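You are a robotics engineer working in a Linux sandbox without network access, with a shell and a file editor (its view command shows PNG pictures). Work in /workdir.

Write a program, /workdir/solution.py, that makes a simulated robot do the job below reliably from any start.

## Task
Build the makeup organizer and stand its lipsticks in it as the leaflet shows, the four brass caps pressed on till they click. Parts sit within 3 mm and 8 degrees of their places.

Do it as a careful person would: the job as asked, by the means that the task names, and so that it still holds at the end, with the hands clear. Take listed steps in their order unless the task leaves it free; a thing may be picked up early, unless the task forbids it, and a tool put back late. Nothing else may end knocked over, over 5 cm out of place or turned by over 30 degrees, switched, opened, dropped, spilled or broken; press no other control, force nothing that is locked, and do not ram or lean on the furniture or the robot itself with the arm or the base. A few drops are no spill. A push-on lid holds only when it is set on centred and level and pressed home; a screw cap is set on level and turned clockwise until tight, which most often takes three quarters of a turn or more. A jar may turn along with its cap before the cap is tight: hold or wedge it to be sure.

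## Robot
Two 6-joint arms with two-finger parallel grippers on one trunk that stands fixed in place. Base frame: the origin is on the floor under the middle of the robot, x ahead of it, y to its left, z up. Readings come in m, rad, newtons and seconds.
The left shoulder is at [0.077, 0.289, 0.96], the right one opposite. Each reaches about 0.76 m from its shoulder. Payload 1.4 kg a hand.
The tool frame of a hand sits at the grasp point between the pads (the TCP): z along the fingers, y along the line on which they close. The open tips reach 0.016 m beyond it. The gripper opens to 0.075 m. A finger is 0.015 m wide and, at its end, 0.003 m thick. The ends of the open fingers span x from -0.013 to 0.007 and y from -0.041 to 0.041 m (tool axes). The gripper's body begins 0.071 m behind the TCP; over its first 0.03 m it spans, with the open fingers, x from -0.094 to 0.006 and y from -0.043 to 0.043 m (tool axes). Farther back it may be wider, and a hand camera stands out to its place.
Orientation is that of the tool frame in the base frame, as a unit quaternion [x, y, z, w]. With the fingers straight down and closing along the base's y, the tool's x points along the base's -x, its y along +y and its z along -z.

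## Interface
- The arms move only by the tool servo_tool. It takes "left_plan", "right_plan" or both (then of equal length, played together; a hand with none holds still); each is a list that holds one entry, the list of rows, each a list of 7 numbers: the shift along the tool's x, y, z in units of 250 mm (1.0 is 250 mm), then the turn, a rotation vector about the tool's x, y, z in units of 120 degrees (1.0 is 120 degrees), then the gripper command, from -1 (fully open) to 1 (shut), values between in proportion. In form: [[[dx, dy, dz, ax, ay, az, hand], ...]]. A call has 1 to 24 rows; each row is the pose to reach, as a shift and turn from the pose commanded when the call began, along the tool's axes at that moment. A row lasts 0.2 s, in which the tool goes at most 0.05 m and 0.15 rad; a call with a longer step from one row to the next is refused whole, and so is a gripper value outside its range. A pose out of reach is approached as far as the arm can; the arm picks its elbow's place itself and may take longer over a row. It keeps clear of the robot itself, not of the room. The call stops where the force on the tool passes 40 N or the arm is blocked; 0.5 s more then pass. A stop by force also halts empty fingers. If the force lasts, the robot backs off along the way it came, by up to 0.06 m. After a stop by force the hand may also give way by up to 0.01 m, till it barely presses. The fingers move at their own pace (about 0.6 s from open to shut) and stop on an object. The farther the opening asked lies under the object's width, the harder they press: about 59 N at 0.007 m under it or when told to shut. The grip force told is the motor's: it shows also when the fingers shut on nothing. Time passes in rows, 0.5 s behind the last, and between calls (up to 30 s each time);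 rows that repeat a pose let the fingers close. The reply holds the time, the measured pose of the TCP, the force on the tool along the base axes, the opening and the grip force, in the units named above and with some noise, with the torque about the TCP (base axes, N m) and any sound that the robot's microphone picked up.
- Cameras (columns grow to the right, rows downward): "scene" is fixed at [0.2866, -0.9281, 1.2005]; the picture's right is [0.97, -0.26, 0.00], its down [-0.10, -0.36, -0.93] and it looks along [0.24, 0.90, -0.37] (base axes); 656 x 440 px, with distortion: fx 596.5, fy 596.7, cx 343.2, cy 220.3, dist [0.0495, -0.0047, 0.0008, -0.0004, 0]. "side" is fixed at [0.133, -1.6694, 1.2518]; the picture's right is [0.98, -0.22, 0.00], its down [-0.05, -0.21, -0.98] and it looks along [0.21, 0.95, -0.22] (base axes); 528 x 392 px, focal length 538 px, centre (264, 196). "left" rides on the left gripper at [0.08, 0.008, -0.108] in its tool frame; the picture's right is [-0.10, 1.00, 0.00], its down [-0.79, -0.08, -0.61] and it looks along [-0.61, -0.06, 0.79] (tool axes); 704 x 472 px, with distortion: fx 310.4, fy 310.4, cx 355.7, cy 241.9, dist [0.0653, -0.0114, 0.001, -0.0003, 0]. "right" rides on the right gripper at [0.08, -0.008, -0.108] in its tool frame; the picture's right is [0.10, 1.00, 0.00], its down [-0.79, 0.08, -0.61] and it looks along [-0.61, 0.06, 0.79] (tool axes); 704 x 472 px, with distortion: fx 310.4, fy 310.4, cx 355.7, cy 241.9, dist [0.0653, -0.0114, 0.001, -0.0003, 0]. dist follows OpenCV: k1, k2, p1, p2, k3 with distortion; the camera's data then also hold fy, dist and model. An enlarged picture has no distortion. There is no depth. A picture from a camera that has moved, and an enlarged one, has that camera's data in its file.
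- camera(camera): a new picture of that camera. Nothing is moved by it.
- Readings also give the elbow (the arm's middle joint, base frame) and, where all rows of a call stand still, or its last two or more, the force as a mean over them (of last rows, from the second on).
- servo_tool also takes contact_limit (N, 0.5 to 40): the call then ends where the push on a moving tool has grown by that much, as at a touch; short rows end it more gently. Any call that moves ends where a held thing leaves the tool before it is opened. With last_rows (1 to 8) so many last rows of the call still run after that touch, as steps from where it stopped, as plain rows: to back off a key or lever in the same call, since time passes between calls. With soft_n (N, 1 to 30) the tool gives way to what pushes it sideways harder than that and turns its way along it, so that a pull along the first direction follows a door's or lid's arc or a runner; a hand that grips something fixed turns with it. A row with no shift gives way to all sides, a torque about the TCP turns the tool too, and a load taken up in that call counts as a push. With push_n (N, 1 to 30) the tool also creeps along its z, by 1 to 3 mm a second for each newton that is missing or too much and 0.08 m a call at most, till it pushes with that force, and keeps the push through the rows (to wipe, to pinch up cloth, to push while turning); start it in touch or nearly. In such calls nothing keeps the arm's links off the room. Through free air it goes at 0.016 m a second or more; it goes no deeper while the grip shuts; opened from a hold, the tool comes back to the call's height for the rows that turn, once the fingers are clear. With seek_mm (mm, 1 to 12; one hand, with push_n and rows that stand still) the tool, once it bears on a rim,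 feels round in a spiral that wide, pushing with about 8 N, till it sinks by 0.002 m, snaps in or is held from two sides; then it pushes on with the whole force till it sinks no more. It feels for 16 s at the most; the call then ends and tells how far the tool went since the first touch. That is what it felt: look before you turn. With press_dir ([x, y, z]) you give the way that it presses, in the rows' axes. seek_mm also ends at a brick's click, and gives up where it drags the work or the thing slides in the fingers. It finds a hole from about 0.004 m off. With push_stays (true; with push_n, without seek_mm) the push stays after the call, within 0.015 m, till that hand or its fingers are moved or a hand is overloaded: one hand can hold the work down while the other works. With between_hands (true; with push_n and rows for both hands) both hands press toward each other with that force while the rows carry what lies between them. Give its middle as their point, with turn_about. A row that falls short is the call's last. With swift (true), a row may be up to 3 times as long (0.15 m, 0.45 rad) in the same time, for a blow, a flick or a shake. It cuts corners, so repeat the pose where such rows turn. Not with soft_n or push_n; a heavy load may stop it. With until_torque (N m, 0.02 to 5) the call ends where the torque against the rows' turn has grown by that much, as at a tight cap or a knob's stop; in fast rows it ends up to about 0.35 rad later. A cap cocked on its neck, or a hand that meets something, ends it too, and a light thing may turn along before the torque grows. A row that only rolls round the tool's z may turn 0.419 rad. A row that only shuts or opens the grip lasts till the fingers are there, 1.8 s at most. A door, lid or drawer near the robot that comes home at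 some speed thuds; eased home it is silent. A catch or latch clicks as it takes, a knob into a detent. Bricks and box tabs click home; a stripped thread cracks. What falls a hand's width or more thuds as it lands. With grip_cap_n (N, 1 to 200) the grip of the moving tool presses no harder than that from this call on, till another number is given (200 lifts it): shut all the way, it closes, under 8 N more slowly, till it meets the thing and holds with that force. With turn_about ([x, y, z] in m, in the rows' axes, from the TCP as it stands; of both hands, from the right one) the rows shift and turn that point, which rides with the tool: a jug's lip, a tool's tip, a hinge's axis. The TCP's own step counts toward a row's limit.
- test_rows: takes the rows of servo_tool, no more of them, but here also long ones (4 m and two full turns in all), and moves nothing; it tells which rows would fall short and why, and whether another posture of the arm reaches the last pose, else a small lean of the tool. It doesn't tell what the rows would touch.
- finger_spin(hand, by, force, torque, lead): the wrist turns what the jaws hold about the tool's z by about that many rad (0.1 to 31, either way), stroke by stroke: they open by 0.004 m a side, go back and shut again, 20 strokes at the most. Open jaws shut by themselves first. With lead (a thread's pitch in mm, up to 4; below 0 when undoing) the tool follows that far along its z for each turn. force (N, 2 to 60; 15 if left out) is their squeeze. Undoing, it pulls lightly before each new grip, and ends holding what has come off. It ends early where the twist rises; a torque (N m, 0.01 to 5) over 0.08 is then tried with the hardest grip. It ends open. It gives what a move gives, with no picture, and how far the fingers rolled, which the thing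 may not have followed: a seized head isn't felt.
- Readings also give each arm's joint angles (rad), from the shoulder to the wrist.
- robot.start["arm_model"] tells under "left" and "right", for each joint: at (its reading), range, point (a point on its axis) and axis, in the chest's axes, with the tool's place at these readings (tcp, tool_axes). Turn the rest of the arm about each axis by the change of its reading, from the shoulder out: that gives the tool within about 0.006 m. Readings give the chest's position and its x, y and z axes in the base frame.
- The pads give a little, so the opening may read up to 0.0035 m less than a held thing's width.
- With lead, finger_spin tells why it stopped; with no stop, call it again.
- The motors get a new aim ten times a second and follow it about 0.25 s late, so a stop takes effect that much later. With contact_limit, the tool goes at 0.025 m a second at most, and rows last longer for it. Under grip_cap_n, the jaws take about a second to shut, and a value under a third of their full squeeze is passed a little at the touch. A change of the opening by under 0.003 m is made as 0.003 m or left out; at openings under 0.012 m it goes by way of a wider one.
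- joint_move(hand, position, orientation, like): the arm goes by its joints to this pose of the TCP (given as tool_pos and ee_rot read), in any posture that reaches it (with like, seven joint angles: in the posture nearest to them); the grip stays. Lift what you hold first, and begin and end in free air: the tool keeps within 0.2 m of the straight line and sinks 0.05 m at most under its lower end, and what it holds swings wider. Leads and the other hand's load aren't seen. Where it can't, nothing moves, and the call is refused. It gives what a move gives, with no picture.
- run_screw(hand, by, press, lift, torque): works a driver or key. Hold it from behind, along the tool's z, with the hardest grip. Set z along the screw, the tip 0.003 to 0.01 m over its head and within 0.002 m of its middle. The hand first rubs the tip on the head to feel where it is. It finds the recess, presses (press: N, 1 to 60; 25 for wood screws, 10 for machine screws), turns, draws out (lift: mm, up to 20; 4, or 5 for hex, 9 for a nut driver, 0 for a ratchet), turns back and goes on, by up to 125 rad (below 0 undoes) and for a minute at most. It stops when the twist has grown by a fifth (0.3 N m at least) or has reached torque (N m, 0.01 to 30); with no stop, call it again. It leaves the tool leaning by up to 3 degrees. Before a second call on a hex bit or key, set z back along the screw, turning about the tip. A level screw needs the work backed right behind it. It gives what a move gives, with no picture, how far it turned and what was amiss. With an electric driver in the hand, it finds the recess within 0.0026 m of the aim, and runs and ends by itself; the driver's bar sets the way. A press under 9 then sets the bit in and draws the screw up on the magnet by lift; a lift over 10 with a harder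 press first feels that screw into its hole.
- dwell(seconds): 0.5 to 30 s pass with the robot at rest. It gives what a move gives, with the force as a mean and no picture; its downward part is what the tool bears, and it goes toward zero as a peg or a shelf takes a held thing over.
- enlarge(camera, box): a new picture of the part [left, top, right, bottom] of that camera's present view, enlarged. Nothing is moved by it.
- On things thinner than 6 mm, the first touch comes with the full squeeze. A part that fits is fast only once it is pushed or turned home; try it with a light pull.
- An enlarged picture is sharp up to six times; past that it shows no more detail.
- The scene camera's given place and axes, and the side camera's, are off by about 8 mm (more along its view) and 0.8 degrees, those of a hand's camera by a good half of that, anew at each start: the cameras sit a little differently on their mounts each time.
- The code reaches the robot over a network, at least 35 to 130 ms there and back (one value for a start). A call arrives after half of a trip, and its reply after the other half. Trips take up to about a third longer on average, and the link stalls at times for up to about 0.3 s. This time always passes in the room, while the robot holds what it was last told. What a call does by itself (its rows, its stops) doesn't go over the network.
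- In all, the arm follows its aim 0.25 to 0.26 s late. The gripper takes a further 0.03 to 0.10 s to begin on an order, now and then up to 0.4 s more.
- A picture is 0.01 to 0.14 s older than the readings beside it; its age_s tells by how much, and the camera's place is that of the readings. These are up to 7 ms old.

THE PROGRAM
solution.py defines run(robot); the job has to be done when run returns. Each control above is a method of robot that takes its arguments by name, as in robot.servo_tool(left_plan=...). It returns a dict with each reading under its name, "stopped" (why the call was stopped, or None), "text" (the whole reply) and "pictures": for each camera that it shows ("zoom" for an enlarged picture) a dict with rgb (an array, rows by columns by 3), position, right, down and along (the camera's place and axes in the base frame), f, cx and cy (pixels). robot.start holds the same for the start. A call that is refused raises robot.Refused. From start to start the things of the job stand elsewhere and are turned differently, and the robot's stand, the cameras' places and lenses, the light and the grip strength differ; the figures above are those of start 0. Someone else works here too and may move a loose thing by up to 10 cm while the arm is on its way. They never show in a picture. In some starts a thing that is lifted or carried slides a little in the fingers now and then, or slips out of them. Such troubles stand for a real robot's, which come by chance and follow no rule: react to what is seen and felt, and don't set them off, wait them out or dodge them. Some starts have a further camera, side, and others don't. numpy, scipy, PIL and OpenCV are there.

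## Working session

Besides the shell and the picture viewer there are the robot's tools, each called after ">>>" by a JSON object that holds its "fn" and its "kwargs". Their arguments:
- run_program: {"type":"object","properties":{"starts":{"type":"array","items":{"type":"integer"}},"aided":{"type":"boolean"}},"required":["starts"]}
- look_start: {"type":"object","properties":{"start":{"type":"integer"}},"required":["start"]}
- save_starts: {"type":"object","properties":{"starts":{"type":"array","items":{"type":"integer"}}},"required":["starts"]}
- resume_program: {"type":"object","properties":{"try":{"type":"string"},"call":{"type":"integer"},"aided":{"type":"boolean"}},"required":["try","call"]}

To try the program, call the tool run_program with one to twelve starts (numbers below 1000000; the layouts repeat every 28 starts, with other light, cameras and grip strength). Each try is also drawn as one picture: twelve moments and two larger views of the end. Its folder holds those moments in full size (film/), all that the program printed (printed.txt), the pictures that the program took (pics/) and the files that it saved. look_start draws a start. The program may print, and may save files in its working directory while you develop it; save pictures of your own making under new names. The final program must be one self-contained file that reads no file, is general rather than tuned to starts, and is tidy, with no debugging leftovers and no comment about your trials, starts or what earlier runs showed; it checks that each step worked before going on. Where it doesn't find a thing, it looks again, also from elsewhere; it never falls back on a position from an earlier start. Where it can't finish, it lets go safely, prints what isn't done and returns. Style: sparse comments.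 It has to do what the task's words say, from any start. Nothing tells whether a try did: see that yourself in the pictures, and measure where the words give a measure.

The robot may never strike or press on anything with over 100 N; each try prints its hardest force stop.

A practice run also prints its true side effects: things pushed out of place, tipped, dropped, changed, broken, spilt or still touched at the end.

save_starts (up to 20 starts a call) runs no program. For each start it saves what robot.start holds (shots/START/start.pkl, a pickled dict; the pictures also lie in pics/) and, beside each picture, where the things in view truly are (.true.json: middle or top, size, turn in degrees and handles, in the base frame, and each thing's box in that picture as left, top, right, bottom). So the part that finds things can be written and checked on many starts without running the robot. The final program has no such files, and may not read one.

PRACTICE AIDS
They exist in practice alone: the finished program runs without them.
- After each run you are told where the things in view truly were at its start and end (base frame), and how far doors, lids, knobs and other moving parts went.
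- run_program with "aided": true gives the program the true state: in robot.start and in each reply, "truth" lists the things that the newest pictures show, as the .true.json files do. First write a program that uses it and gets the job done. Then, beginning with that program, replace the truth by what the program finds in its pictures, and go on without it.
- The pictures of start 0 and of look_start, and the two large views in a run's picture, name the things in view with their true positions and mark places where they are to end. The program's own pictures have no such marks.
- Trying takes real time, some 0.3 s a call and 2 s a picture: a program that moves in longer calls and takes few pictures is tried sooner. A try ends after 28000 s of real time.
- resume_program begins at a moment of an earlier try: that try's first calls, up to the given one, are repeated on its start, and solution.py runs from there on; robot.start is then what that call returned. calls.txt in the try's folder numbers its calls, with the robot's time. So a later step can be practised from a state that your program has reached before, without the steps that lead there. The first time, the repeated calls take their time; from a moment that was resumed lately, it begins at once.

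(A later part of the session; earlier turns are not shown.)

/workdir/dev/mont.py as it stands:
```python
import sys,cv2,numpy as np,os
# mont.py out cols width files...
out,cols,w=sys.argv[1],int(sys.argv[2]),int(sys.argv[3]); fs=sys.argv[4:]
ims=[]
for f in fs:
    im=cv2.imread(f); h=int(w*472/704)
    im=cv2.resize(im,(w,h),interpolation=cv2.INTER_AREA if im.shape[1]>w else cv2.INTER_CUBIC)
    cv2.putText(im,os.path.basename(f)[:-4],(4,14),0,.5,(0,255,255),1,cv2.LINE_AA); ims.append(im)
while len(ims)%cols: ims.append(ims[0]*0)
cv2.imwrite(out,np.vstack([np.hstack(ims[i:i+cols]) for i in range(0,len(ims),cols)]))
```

View /tmp/m.png

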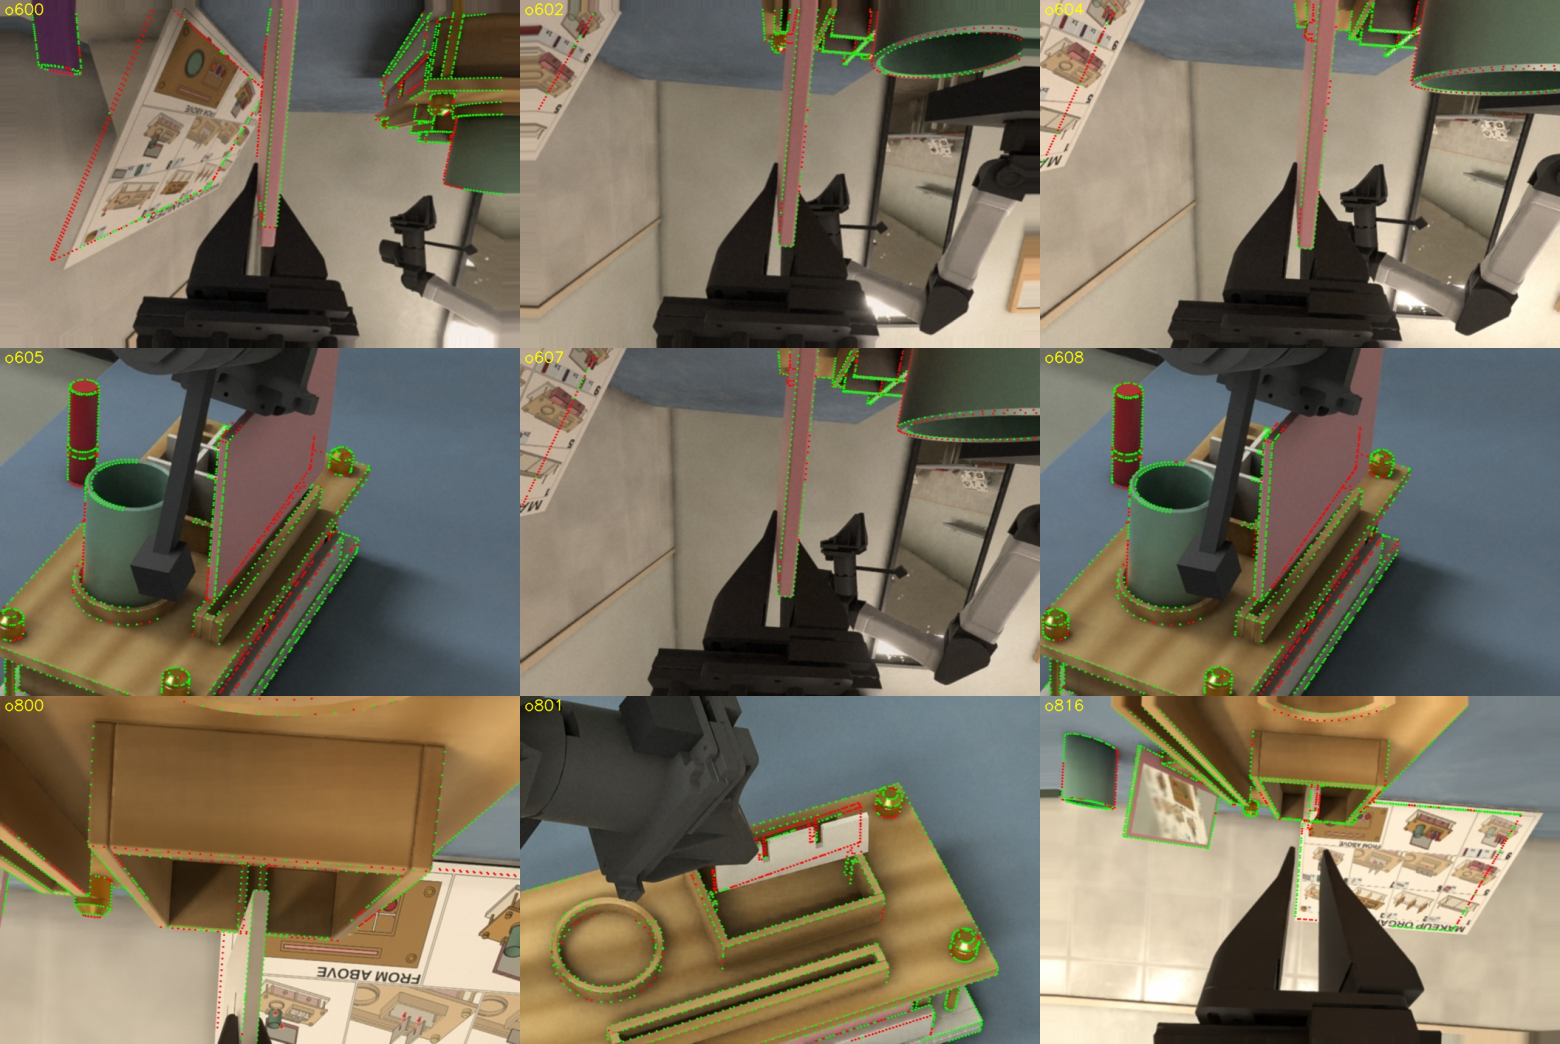

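```bash
cd /workdir; awk '/picture/{n=$2} n>=784&&n<=801&&/look|refit|in hand|faint|took/' runs/029_start5/log.txt | cut -c1-170; for s in 0 1 3 4 5 10 11 13 14 15; do echo -n "$s: "; grep -A9 "^took \(long\|mirror\)" runs/029_start$s/log.txt | grep "in hand\|took" | sed -E 's/([0-9]\.[0-9])[0-9]+/\1/g; s/ +/ /g; s/ in hand//; s/took //; s/ miss.*gap//' | head -6 | tr '\n' ' '; echo; done; python dev/mont.py /tmp/m.png 3 520 runs/029_start5/o{789,790,795,798}.jpg runs/029_start1/o{592,597}.jpg; cat dev/src/c_vision.py | sed -n 1,75p
```

```text
  look right base 0.85/223 deck 0.82/340 drawer 1.00/9 wall rac 0.92/32 mirror r 0.14/132 wall 0.88/11 long div 0.00/79 mirror 0.06/86 cup 0.48/151 cap 0.79/32 cap 0.81/2
   refit mirror rack
   refit long divider
   refit mirror
   faint cup
  look right mirror r 0.74/173 long div 0.85/117 mirror 0.79/131 cap 0.96/14
  look right mirror r 0.64/139 long div 0.80/107 mirror 0.82/128 cap 0.95/18
took long divider miss 1.4 gap 1.8 53.0
   in hand [-1.12  0.   -0.27 -0.   -0.23  0.  ]
  look right mirror r 0.70/200 long div 0.84/63 mirror 0.80/113 cup 0.26/67 cap 0.97/18
   in hand [-1.62  0.54  0.53 -3.57 -0.02 -2.36]
  look right deck 0.79/410 mirror r 0.80/77 long div 0.88/67 mirror 0.81/155 cup 0.58/109 cap 0.77/31 cap 0.54/13
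  look right deck 0.63/363 long div 0.96/83 mirror 0.91/18 cap 0.64/47
  look scene base 0.66/125 deck 0.89/480 drawer 0.82/2 wall 0.80/3 long div 0.19/213 cap 0.59/59 cap 0.52/54
  look right deck 0.70/452 mirror r 0.60/33 long div 0.52/65 mirror 0.81/142 cup 0.56/141 cap 0.68/27 cap 0.81/6
0: long divider 1.6 59.0  [ 2.7 0.0 -0.4 -0.0 0.6 0.0]  [ 2.1 -0.3 -3.8 0.1 -0.6 0.5 ] mirror 4.4 59.3  [ 0.8 -0.0 -0.2 0.0 0. -0.0]  [-0.3 0.7 2.4 0.7 0.8 0.1] 
1: long divider 1.7 50.9  [ 1.9 0.0 1.6 -0.0 0.0 0.0]  [ 1.8 -0.3 -0.9 -0.3 1.6 0.0] mirror 4.6 51.1  [ 0.6 0.0 0.5 0.0 -0.2 -0.0]  [ 1.9 0.8 3.4 0.4 -2.7 -0.3] 
3: long divider 1.8 56.8  [ 4.9 0.0 -0.2 -0.0 0.6 0.0]  [ 3.5 -0.1 -0.2 0.0 -1.1 0.3] mirror 4.4 56.9  [ 1.0 0. -0.2 -0. 0.2 -0. ]  [-0.7 0.5 3.1 0.3 0.4 0.1] 
4: long divider 1.9 54.2  [ 1.1 -0. -1.5 0. 0.3 0. ]  [-2.7 -0.9 1.2 -1.4 0.3 -0.9] mirror 4.5 54.2  [-0.4 -0.0 0.8 0. 0.2 -0. ]  [-2.5 -0.0 3.4 0.1 -0.4 0.2 ] 
5: long divider 0.0 39.5 long divider 1.8 53.0  [-1.1 0. -0.2 -0. -0.2 0. ]  [-1.6 0.5 0.5 -3.5 -0.0 -2.3] 
10: long divider 1.9 53.2  [-1.1 0.0 -0.5 -0.0 0.0 -0. ]  [-1.8 0.1 -2.0 0.3 -0.0 -0.2] mirror 4.5 53.0  [ 2.5 0.0 1.4 -0.0 0.1 0.0]  [ 2.2 0.8 1.5 0.8 0.9 -0.1] 
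11: mirror 4.5 59.1 mirror 4.5 58.7 long divider 1.7 58.9  [ 1.8 -0.0 0.7 0. 0.1 -0.0]  [ 3.3 0.0 -1.9 0.6 -0.5 -0.1 ] mirror 4.5 59.2 
13: mirror 4.4 58.6  [ 1.1 0.0 0.6 -0.0 0.2 0.0]  [-7.4 0.4 11.9 0.2 -0.0 0.1] 
14: long divider 1.9 56.9  [ 0.1 0.0 0.3 -0.0 -0.0 0.0]  [ 0.2 -0.3 -0.8 -0.2 3.2 0.5] mirror 4.5 56.4  [-0.4 0. 0.0 -0.0 0.0 0.0]  [-2.7 0.0 2.2 0.2 -1.1 0.4] 
15: long divider 2.0 52.6  [ 0.3 -0.0 -0.5 0.0 0.1 -0.0]  [-1.8 -0.1 -1.5 0.0 1.2 1.2] mirror 4.6 52.0  [ 0.2 0.0 -0.7 -0.0 0.5 0.0]  [ 2.2 0.5 -4.7 0.6 1.1 0.4] 
# ---------------------------------------------------------------- pictures

class View:
    """An undistorted picture, with its colours taken relative to the table's."""

    def __init__(self, picture, camera):
        self.camera, self.f, self.c = camera, picture['f'], np.array([picture['cx'], picture['cy']]) - .5
        image = picture['rgb'].astype(np.float32)
        self.h, self.w = image.shape[:2]
        self.valid = np.ones((self.h, self.w), np.uint8)
        if 'dist' in picture:
            given, plain = (np.array([[self.f, 0, self.c[0]], [0, fy, self.c[1]], [0, 0, 1]]) for fy in (picture['fy'], self.f))
            x, y = cv2.initUndistortRectifyMap(given, np.array(picture['dist'], float), None, plain, (self.w, self.h), cv2.CV_32FC1)
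            image = cv2.remap(image, x, y, cv2.INTER_CUBIC, borderMode=cv2.BORDER_REPLICATE).clip(0, 255)
            self.valid &= (x > 0) & (y > 0) & (x < self.w - 1) & (y < self.h - 1)
        self.valid = cv2.erode(self.valid, np.ones((7, 7), np.uint8), borderValue=0)
        self.image, self.maps = cv2.GaussianBlur(image, (0, 0), .7), {}

    def project(self, C):
        return self.f * C[..., :2] / np.maximum(C[..., 2:], MM) + self.c

    def at(self, chart, u):
        """The chart's values at the pixels u; zero outside the picture."""
        x, y = np.moveaxis(np.rint(u).clip(-1, 2000).astype(int), -1, 0)
        inside = (x >= 0) & (y >= 0) & (x < self.w) & (y < self.h)
        values = chart[y * inside, x * inside]
        values[~inside] = 0
        return values

    def ground(self, u, height):
        """Where the rays of the pixels u meet a level plane."""
        T = self.camera.pose()
        rays = np.c_[(u - self.c) / self.f, np.ones(len(u))] @ T[:3, :3].T
        return T[:3, 3] + rays * ((height - T[2, 3]) / np.minimum(rays[:, 2:], -.05))

    def like(self, colour):
        if 'hue' not in self.maps:
            r, g, b = cv2.split(np.log((self.image + 8) / (self.camera.table_colour + 8)).astype(np.float32))
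            self.maps['hue'] = r - g, b - g, (r + g + b) / 3
        if colour not in self.maps:
            (r, b, light), (r0, b0, sr, sb, low, high) = self.maps['hue'], COLOURS[colour]
            d = ((r - r0) / sr) ** 2 + ((b - b0) / sb) ** 2 + (np.maximum(np.maximum(low - light, light - high), 0) / .08) ** 2
            self.maps[colour] = 1 / (1 + (d / 5) ** 3)
            if colour == 'paper':
                ink = (cv2.morphologyEx(light, cv2.MORPH_BLACKHAT, np.ones((9, 9))) > .09) * (cv2.blur(self.maps[colour], (15, 15)) > .3)
                disc = cv2.getStructuringElement(cv2.MORPH_ELLIPSE, (41, 41))
                self.maps[colour] = cv2.blur(cv2.morphologyEx(ink.astype(np.float32), cv2.MORPH_CLOSE, disc), (5, 5))
        return self.maps[colour]

    def response(self, colour, blur):
        """Blurred maps of edge direction (as doubled angle) and of the way out of a colour."""
        if 'edges' not in self.maps:
            gx, gy = (cv2.Sobel(np.log(self.image + 25), cv2.CV_32F, *d) / 8 for d in ((1, 0), (0, 1)))
            xx, xy, yy = (cv2.transform(a * b, np.ones((1, 3))) for a, b in ((gx, gx), (gx, gy), (gy, gy)))
            scale = np.clip((np.sqrt(xx + yy) - .012) / .05, 0, 1) * self.valid / (xx + yy + 1e-9) / 4
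            self.maps['edges'] = [(xx - yy) * scale, 2 * xy * scale]
        if (colour, blur) not in self.maps:
            way_out = [cv2.Sobel(self.like(colour), cv2.CV_32F, *d) / -8 for d in ((1, 0), (0, 1))]
            self.maps[colour, blur] = cv2.GaussianBlur(cv2.merge(self.maps['edges'] + way_out), (0, 0), blur).astype(np.float16)
        return self.maps[colour, blur]

    def match(self, u, normal, rim, colours, sigma):
        """Offset along the normal and weight of the likeliest edge near each pixel."""
        reach = int(3 * sigma + 2)
        offsets = np.arange(-reach - 2, reach + 3)
        line = (u[:, None] + offsets[:, None] * normal[:, None]).astype(np.float32)
        along = (normal[:, None, ::-1] * [-1.5, 1.5]).astype(np.float32)
        profile = sum(cv2.remap(self.image, line + k * along, None, cv2.INTER_LINEAR, borderMode=cv2.BORDER_REPLICATE)
                      for k in (-1, 0, 1)) / 3
        slope = np.linalg.norm(profile[:, 2:] - profile[:, :-2], axis=2)
        a, b, c = slope[:, :-2], slope[:, 1:-1], slope[:, 2:]
        peak = (b > a) & (b >= c)
        offsets = offsets[2:-2] + peak * .5 * (a - c) / np.minimum(a - 2 * b + c, -1e-6)
        strength = peak * b / (np.linalg.norm(profile[:, 2:-2], axis=2) + 40)
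        weight = np.clip((strength - .02) / .06, 0, 1) * (1 + np.minimum(strength, .3)) / 1.2[ WARN:0@0.008] global loadsave.cpp:275 findDecoder imread_('runs/029_start5/o789.jpg'): can't open/read file: check file path/integrity
Traceback (most recent call last):
  File "/workdir/dev/mont.py", line 7, in <module>
    im=cv2.resize(im,(w,h),interpolation=cv2.INTER_AREA if im.shape[1]>w else cv2.INTER_CUBIC)
                                                           ^^^^^^^^
AttributeError: 'NoneType' object has no attribute 'shape'
```

View /tmp/m.png

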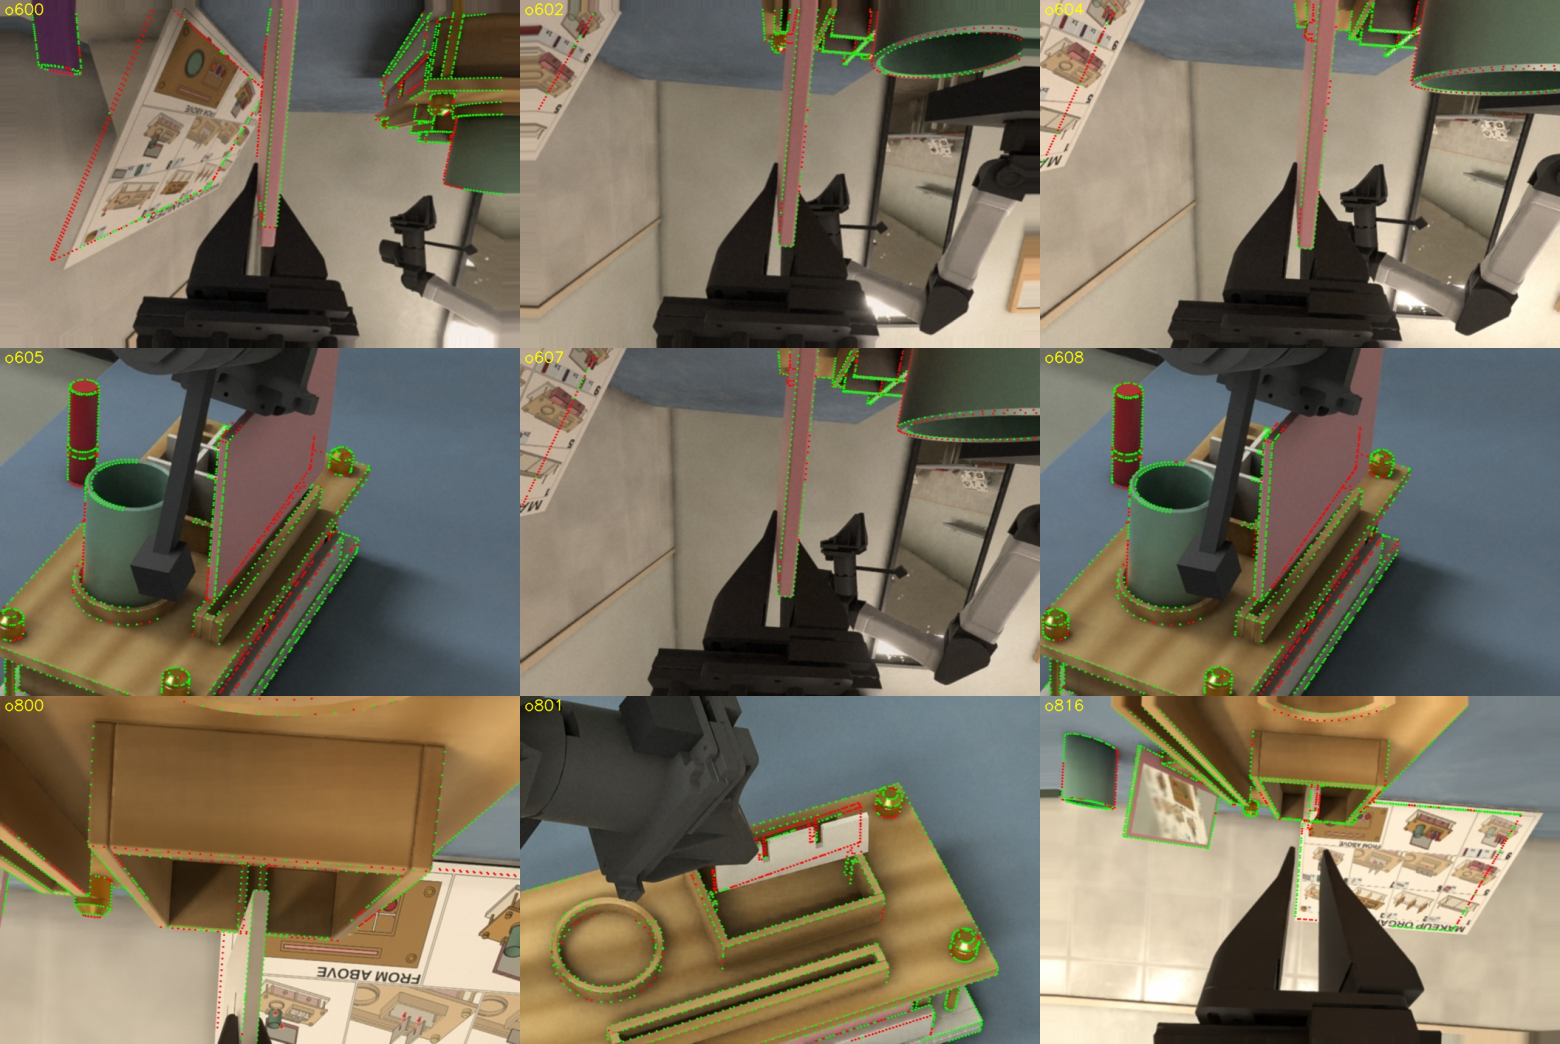

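```bash
cd /workdir; wc -l dev/src/*.py; cat dev/src/fz_fit.py
```

```text
   109 dev/src/a_geometry.py
   235 dev/src/b_shapes.py
   296 dev/src/c_vision.py
   253 dev/src/d_arm.py
   308 dev/src/e_scene.py
   554 dev/src/f_plan.py
   114 dev/src/fz_fit.py
   451 dev/src/g_work.py
  2320 total


# ---------------------------------------------------------------- fitting a part in

ALONG, ACROSS, YAW = np.eye(6)[[0, 1, 5]]
# Length, bearing from the leading corner to the other, and tilt of the plates that go in corner first.
LEAD_IN = {WALL: (.11, -90 * DEG, 3 * DEG), LONG: (.083, 0, 5 * DEG), MIRROR: (.14, 0, 3 * DEG)}


class Fitting:
    """A held part on its way into a seat. Its state is the shift and turn of a frame on it from that frame's place."""

    def __init__(self, arm, body, seat, attempt):
        self.arm, self.body, self.seat, self.attempt = arm, body, seat, attempt
        self.aim, self.push, self.span = np.array([0, 0, seat.mouth + 5 * MM, 0, 0, 0]), np.zeros(3), 0
        self.frame, self.lever = mm(0, 60, 23) @ seat.axes if seat.short else I4, body.shape.radius
        if body.shape in LEAD_IN:
            self.lever, bearing, tilt = LEAD_IN[body.shape]
            self.aim[[0, 4]] = 5 * MM, -tilt
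            frames = spin(bearing + np.pi * np.arange(2 - (body.shape is WALL))) @ pose(-EX * self.lever / 2)
            self.frame = frames[arm.solve(self.tool(self.aim, frames))[1].argmax()]
        self.foot = apply(body.local, self.frame[:3, 3])

    def state(self):
        return twist(inv(self.seat.pose() @ self.frame) @ self.body.pose() @ self.frame)

    def height(self, axis):
        state = self.state()
        return state[axis] + max(-state[4] * self.span, 0)

    def tool(self, state, frame=None):
        frame = self.frame if frame is None else frame
        return self.seat.pose() @ frame @ pose(state[:3]) @ turn(state[3:]) @ inv(self.body.local @ frame)

    def drive(self, state, rest=2):
        axes = (self.seat.pose() @ self.frame)[:3, :3]
        self.arm.play([self.arm.solve(self.tool(state))[0]], axes @ self.push, self.foot, rest, free=False)
        log('     drive', state / np.repeat([MM, DEG], 3), self.state() / np.repeat([MM, DEG], 3))

    def rub(self, axis, point, swept):
        """Slides the caught part toward a state under a light push; True if it gets past the catch."""
        now, top, scale = self.state(), self.height(axis), np.array([1, 1, 1, 1, 1, self.lever])
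        target = np.where(swept, now, self.aim)
        target[axis] = now[axis] - 5 * MM
        ahead = miss = (point - now) * swept * scale
        for k in range(7):
            target += unit(miss) / scale * (1.5 + .3 * k) * MM
            self.drive(target, 1)
            if self.height(axis) < top - 1.5 * MM:
                self.aim = np.where(swept, self.state(), self.aim)
                return True
            miss = (point - self.state()) * swept * scale
            if miss @ unit(ahead) < .3 * MM:
                break
        return False

    def waypoints(self, sweeps):
        for sweep in sweeps:
            yield self.aim
            sweep = sweep / [1, 1, 1, 1, 1, self.lever] * (2.5 + .8 * self.attempt) * MM
            yield from self.aim + np.outer((1, -1) if (self.aim - self.state()) @ sweep > 0 else (-1, 1), sweep)

    def advance(self, axis, enough, end, *sweeps):
        """Lowers one coordinate toward the end till it is low enough. Where the part catches, it is swept about."""
        points, caught = iter(()), np.inf
        while self.height(axis) > enough:
            before, target = self.height(axis), self.aim.copy()
            target[axis] = max(self.state()[axis] - 8 * MM, end)
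            wanted = self.state()[axis] - target[axis]
            self.drive(target)
            if self.height(axis) < max(before - max(wanted / 3, MM), enough):
                continue
            if self.height(axis) < caught - 4 * MM:
                points, caught = self.waypoints(sweeps), self.height(axis)
            if not any(self.rub(axis, point, np.any(sweeps, 0)) for point in points):
                log('   caught', axis, self.state() / np.repeat([MM, DEG], 3))
                return False
        self.aim[axis] = self.state()[axis] - MM
        log('   passed', axis, self.state() / np.repeat([MM, DEG], 3))
        return True

    def lead_in(self):
        """One corner goes in and along to the slot's end; then the other is swung over the slot."""
        mouth = self.seat.mouth
        if not self.advance(2, mouth - 2.8 * MM, mouth - 6 * MM, ACROSS):
            return False
        if self.body.shape is not LONG:
            self.aim[1] = self.state()[1]
        self.aim[2] = max(self.state()[2], mouth - 5 * MM) - MM
        self.push = -EX * .8
        self.advance(0, 1.2 * MM, -2 * MM, *[ACROSS] * (self.body.shape is LONG))
        self.aim[[0, 1, 4]] = -MM, self.state()[1], -min(mouth / 2.4, 4 * MM) / self.lever
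        self.span = self.lever
        self.advance(2, mouth - min(mouth / 3, 3.5 * MM), mouth - 10 * MM, YAW)
        self.aim[[0, 4]], self.push = (self.state()[0] + .3 * MM, 0), np.zeros(3)
        return True

    def run(self):
        """True if the part went in."""
        seat, shape = self.seat, self.body.shape
        sweeps = [ALONG, ACROSS] if shape in (SHORT, DRAWER) or self.attempt % 2 == 0 else [(ALONG + s * ACROSS) * .7 for s in (1, -1)]
        if shape in LEAD_IN and not self.lead_in() or shape is SHORT and not self.advance(2, 19.5 * MM, 0, ACROSS, ALONG):
            return False
        sweeps = [YAW] if shape in LEAD_IN else [] if shape in LIPSTICKS or not seat.mouth else sweeps + [YAW] * (shape is DECK)
        enough = seat.short + min((seat.mouth - seat.short) * .55, 12 * MM)
        if seat.mouth and not self.advance(2, enough, seat.short - 3 * MM, *sweeps):
            return False
        if shape in LIPSTICKS and seat.parent:
            self.advance(2, 6 * MM, 3 * MM)
            self.aim[2] = 2 * MM
            self.arm.settle(self.tool(self.aim), self.foot, .8 * MM, 4)
        elif shape is not CAP or not seat.parent:
            self.advance(2, seat.short + .6 * MM, seat.short - 3 * MM)
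        return True
```

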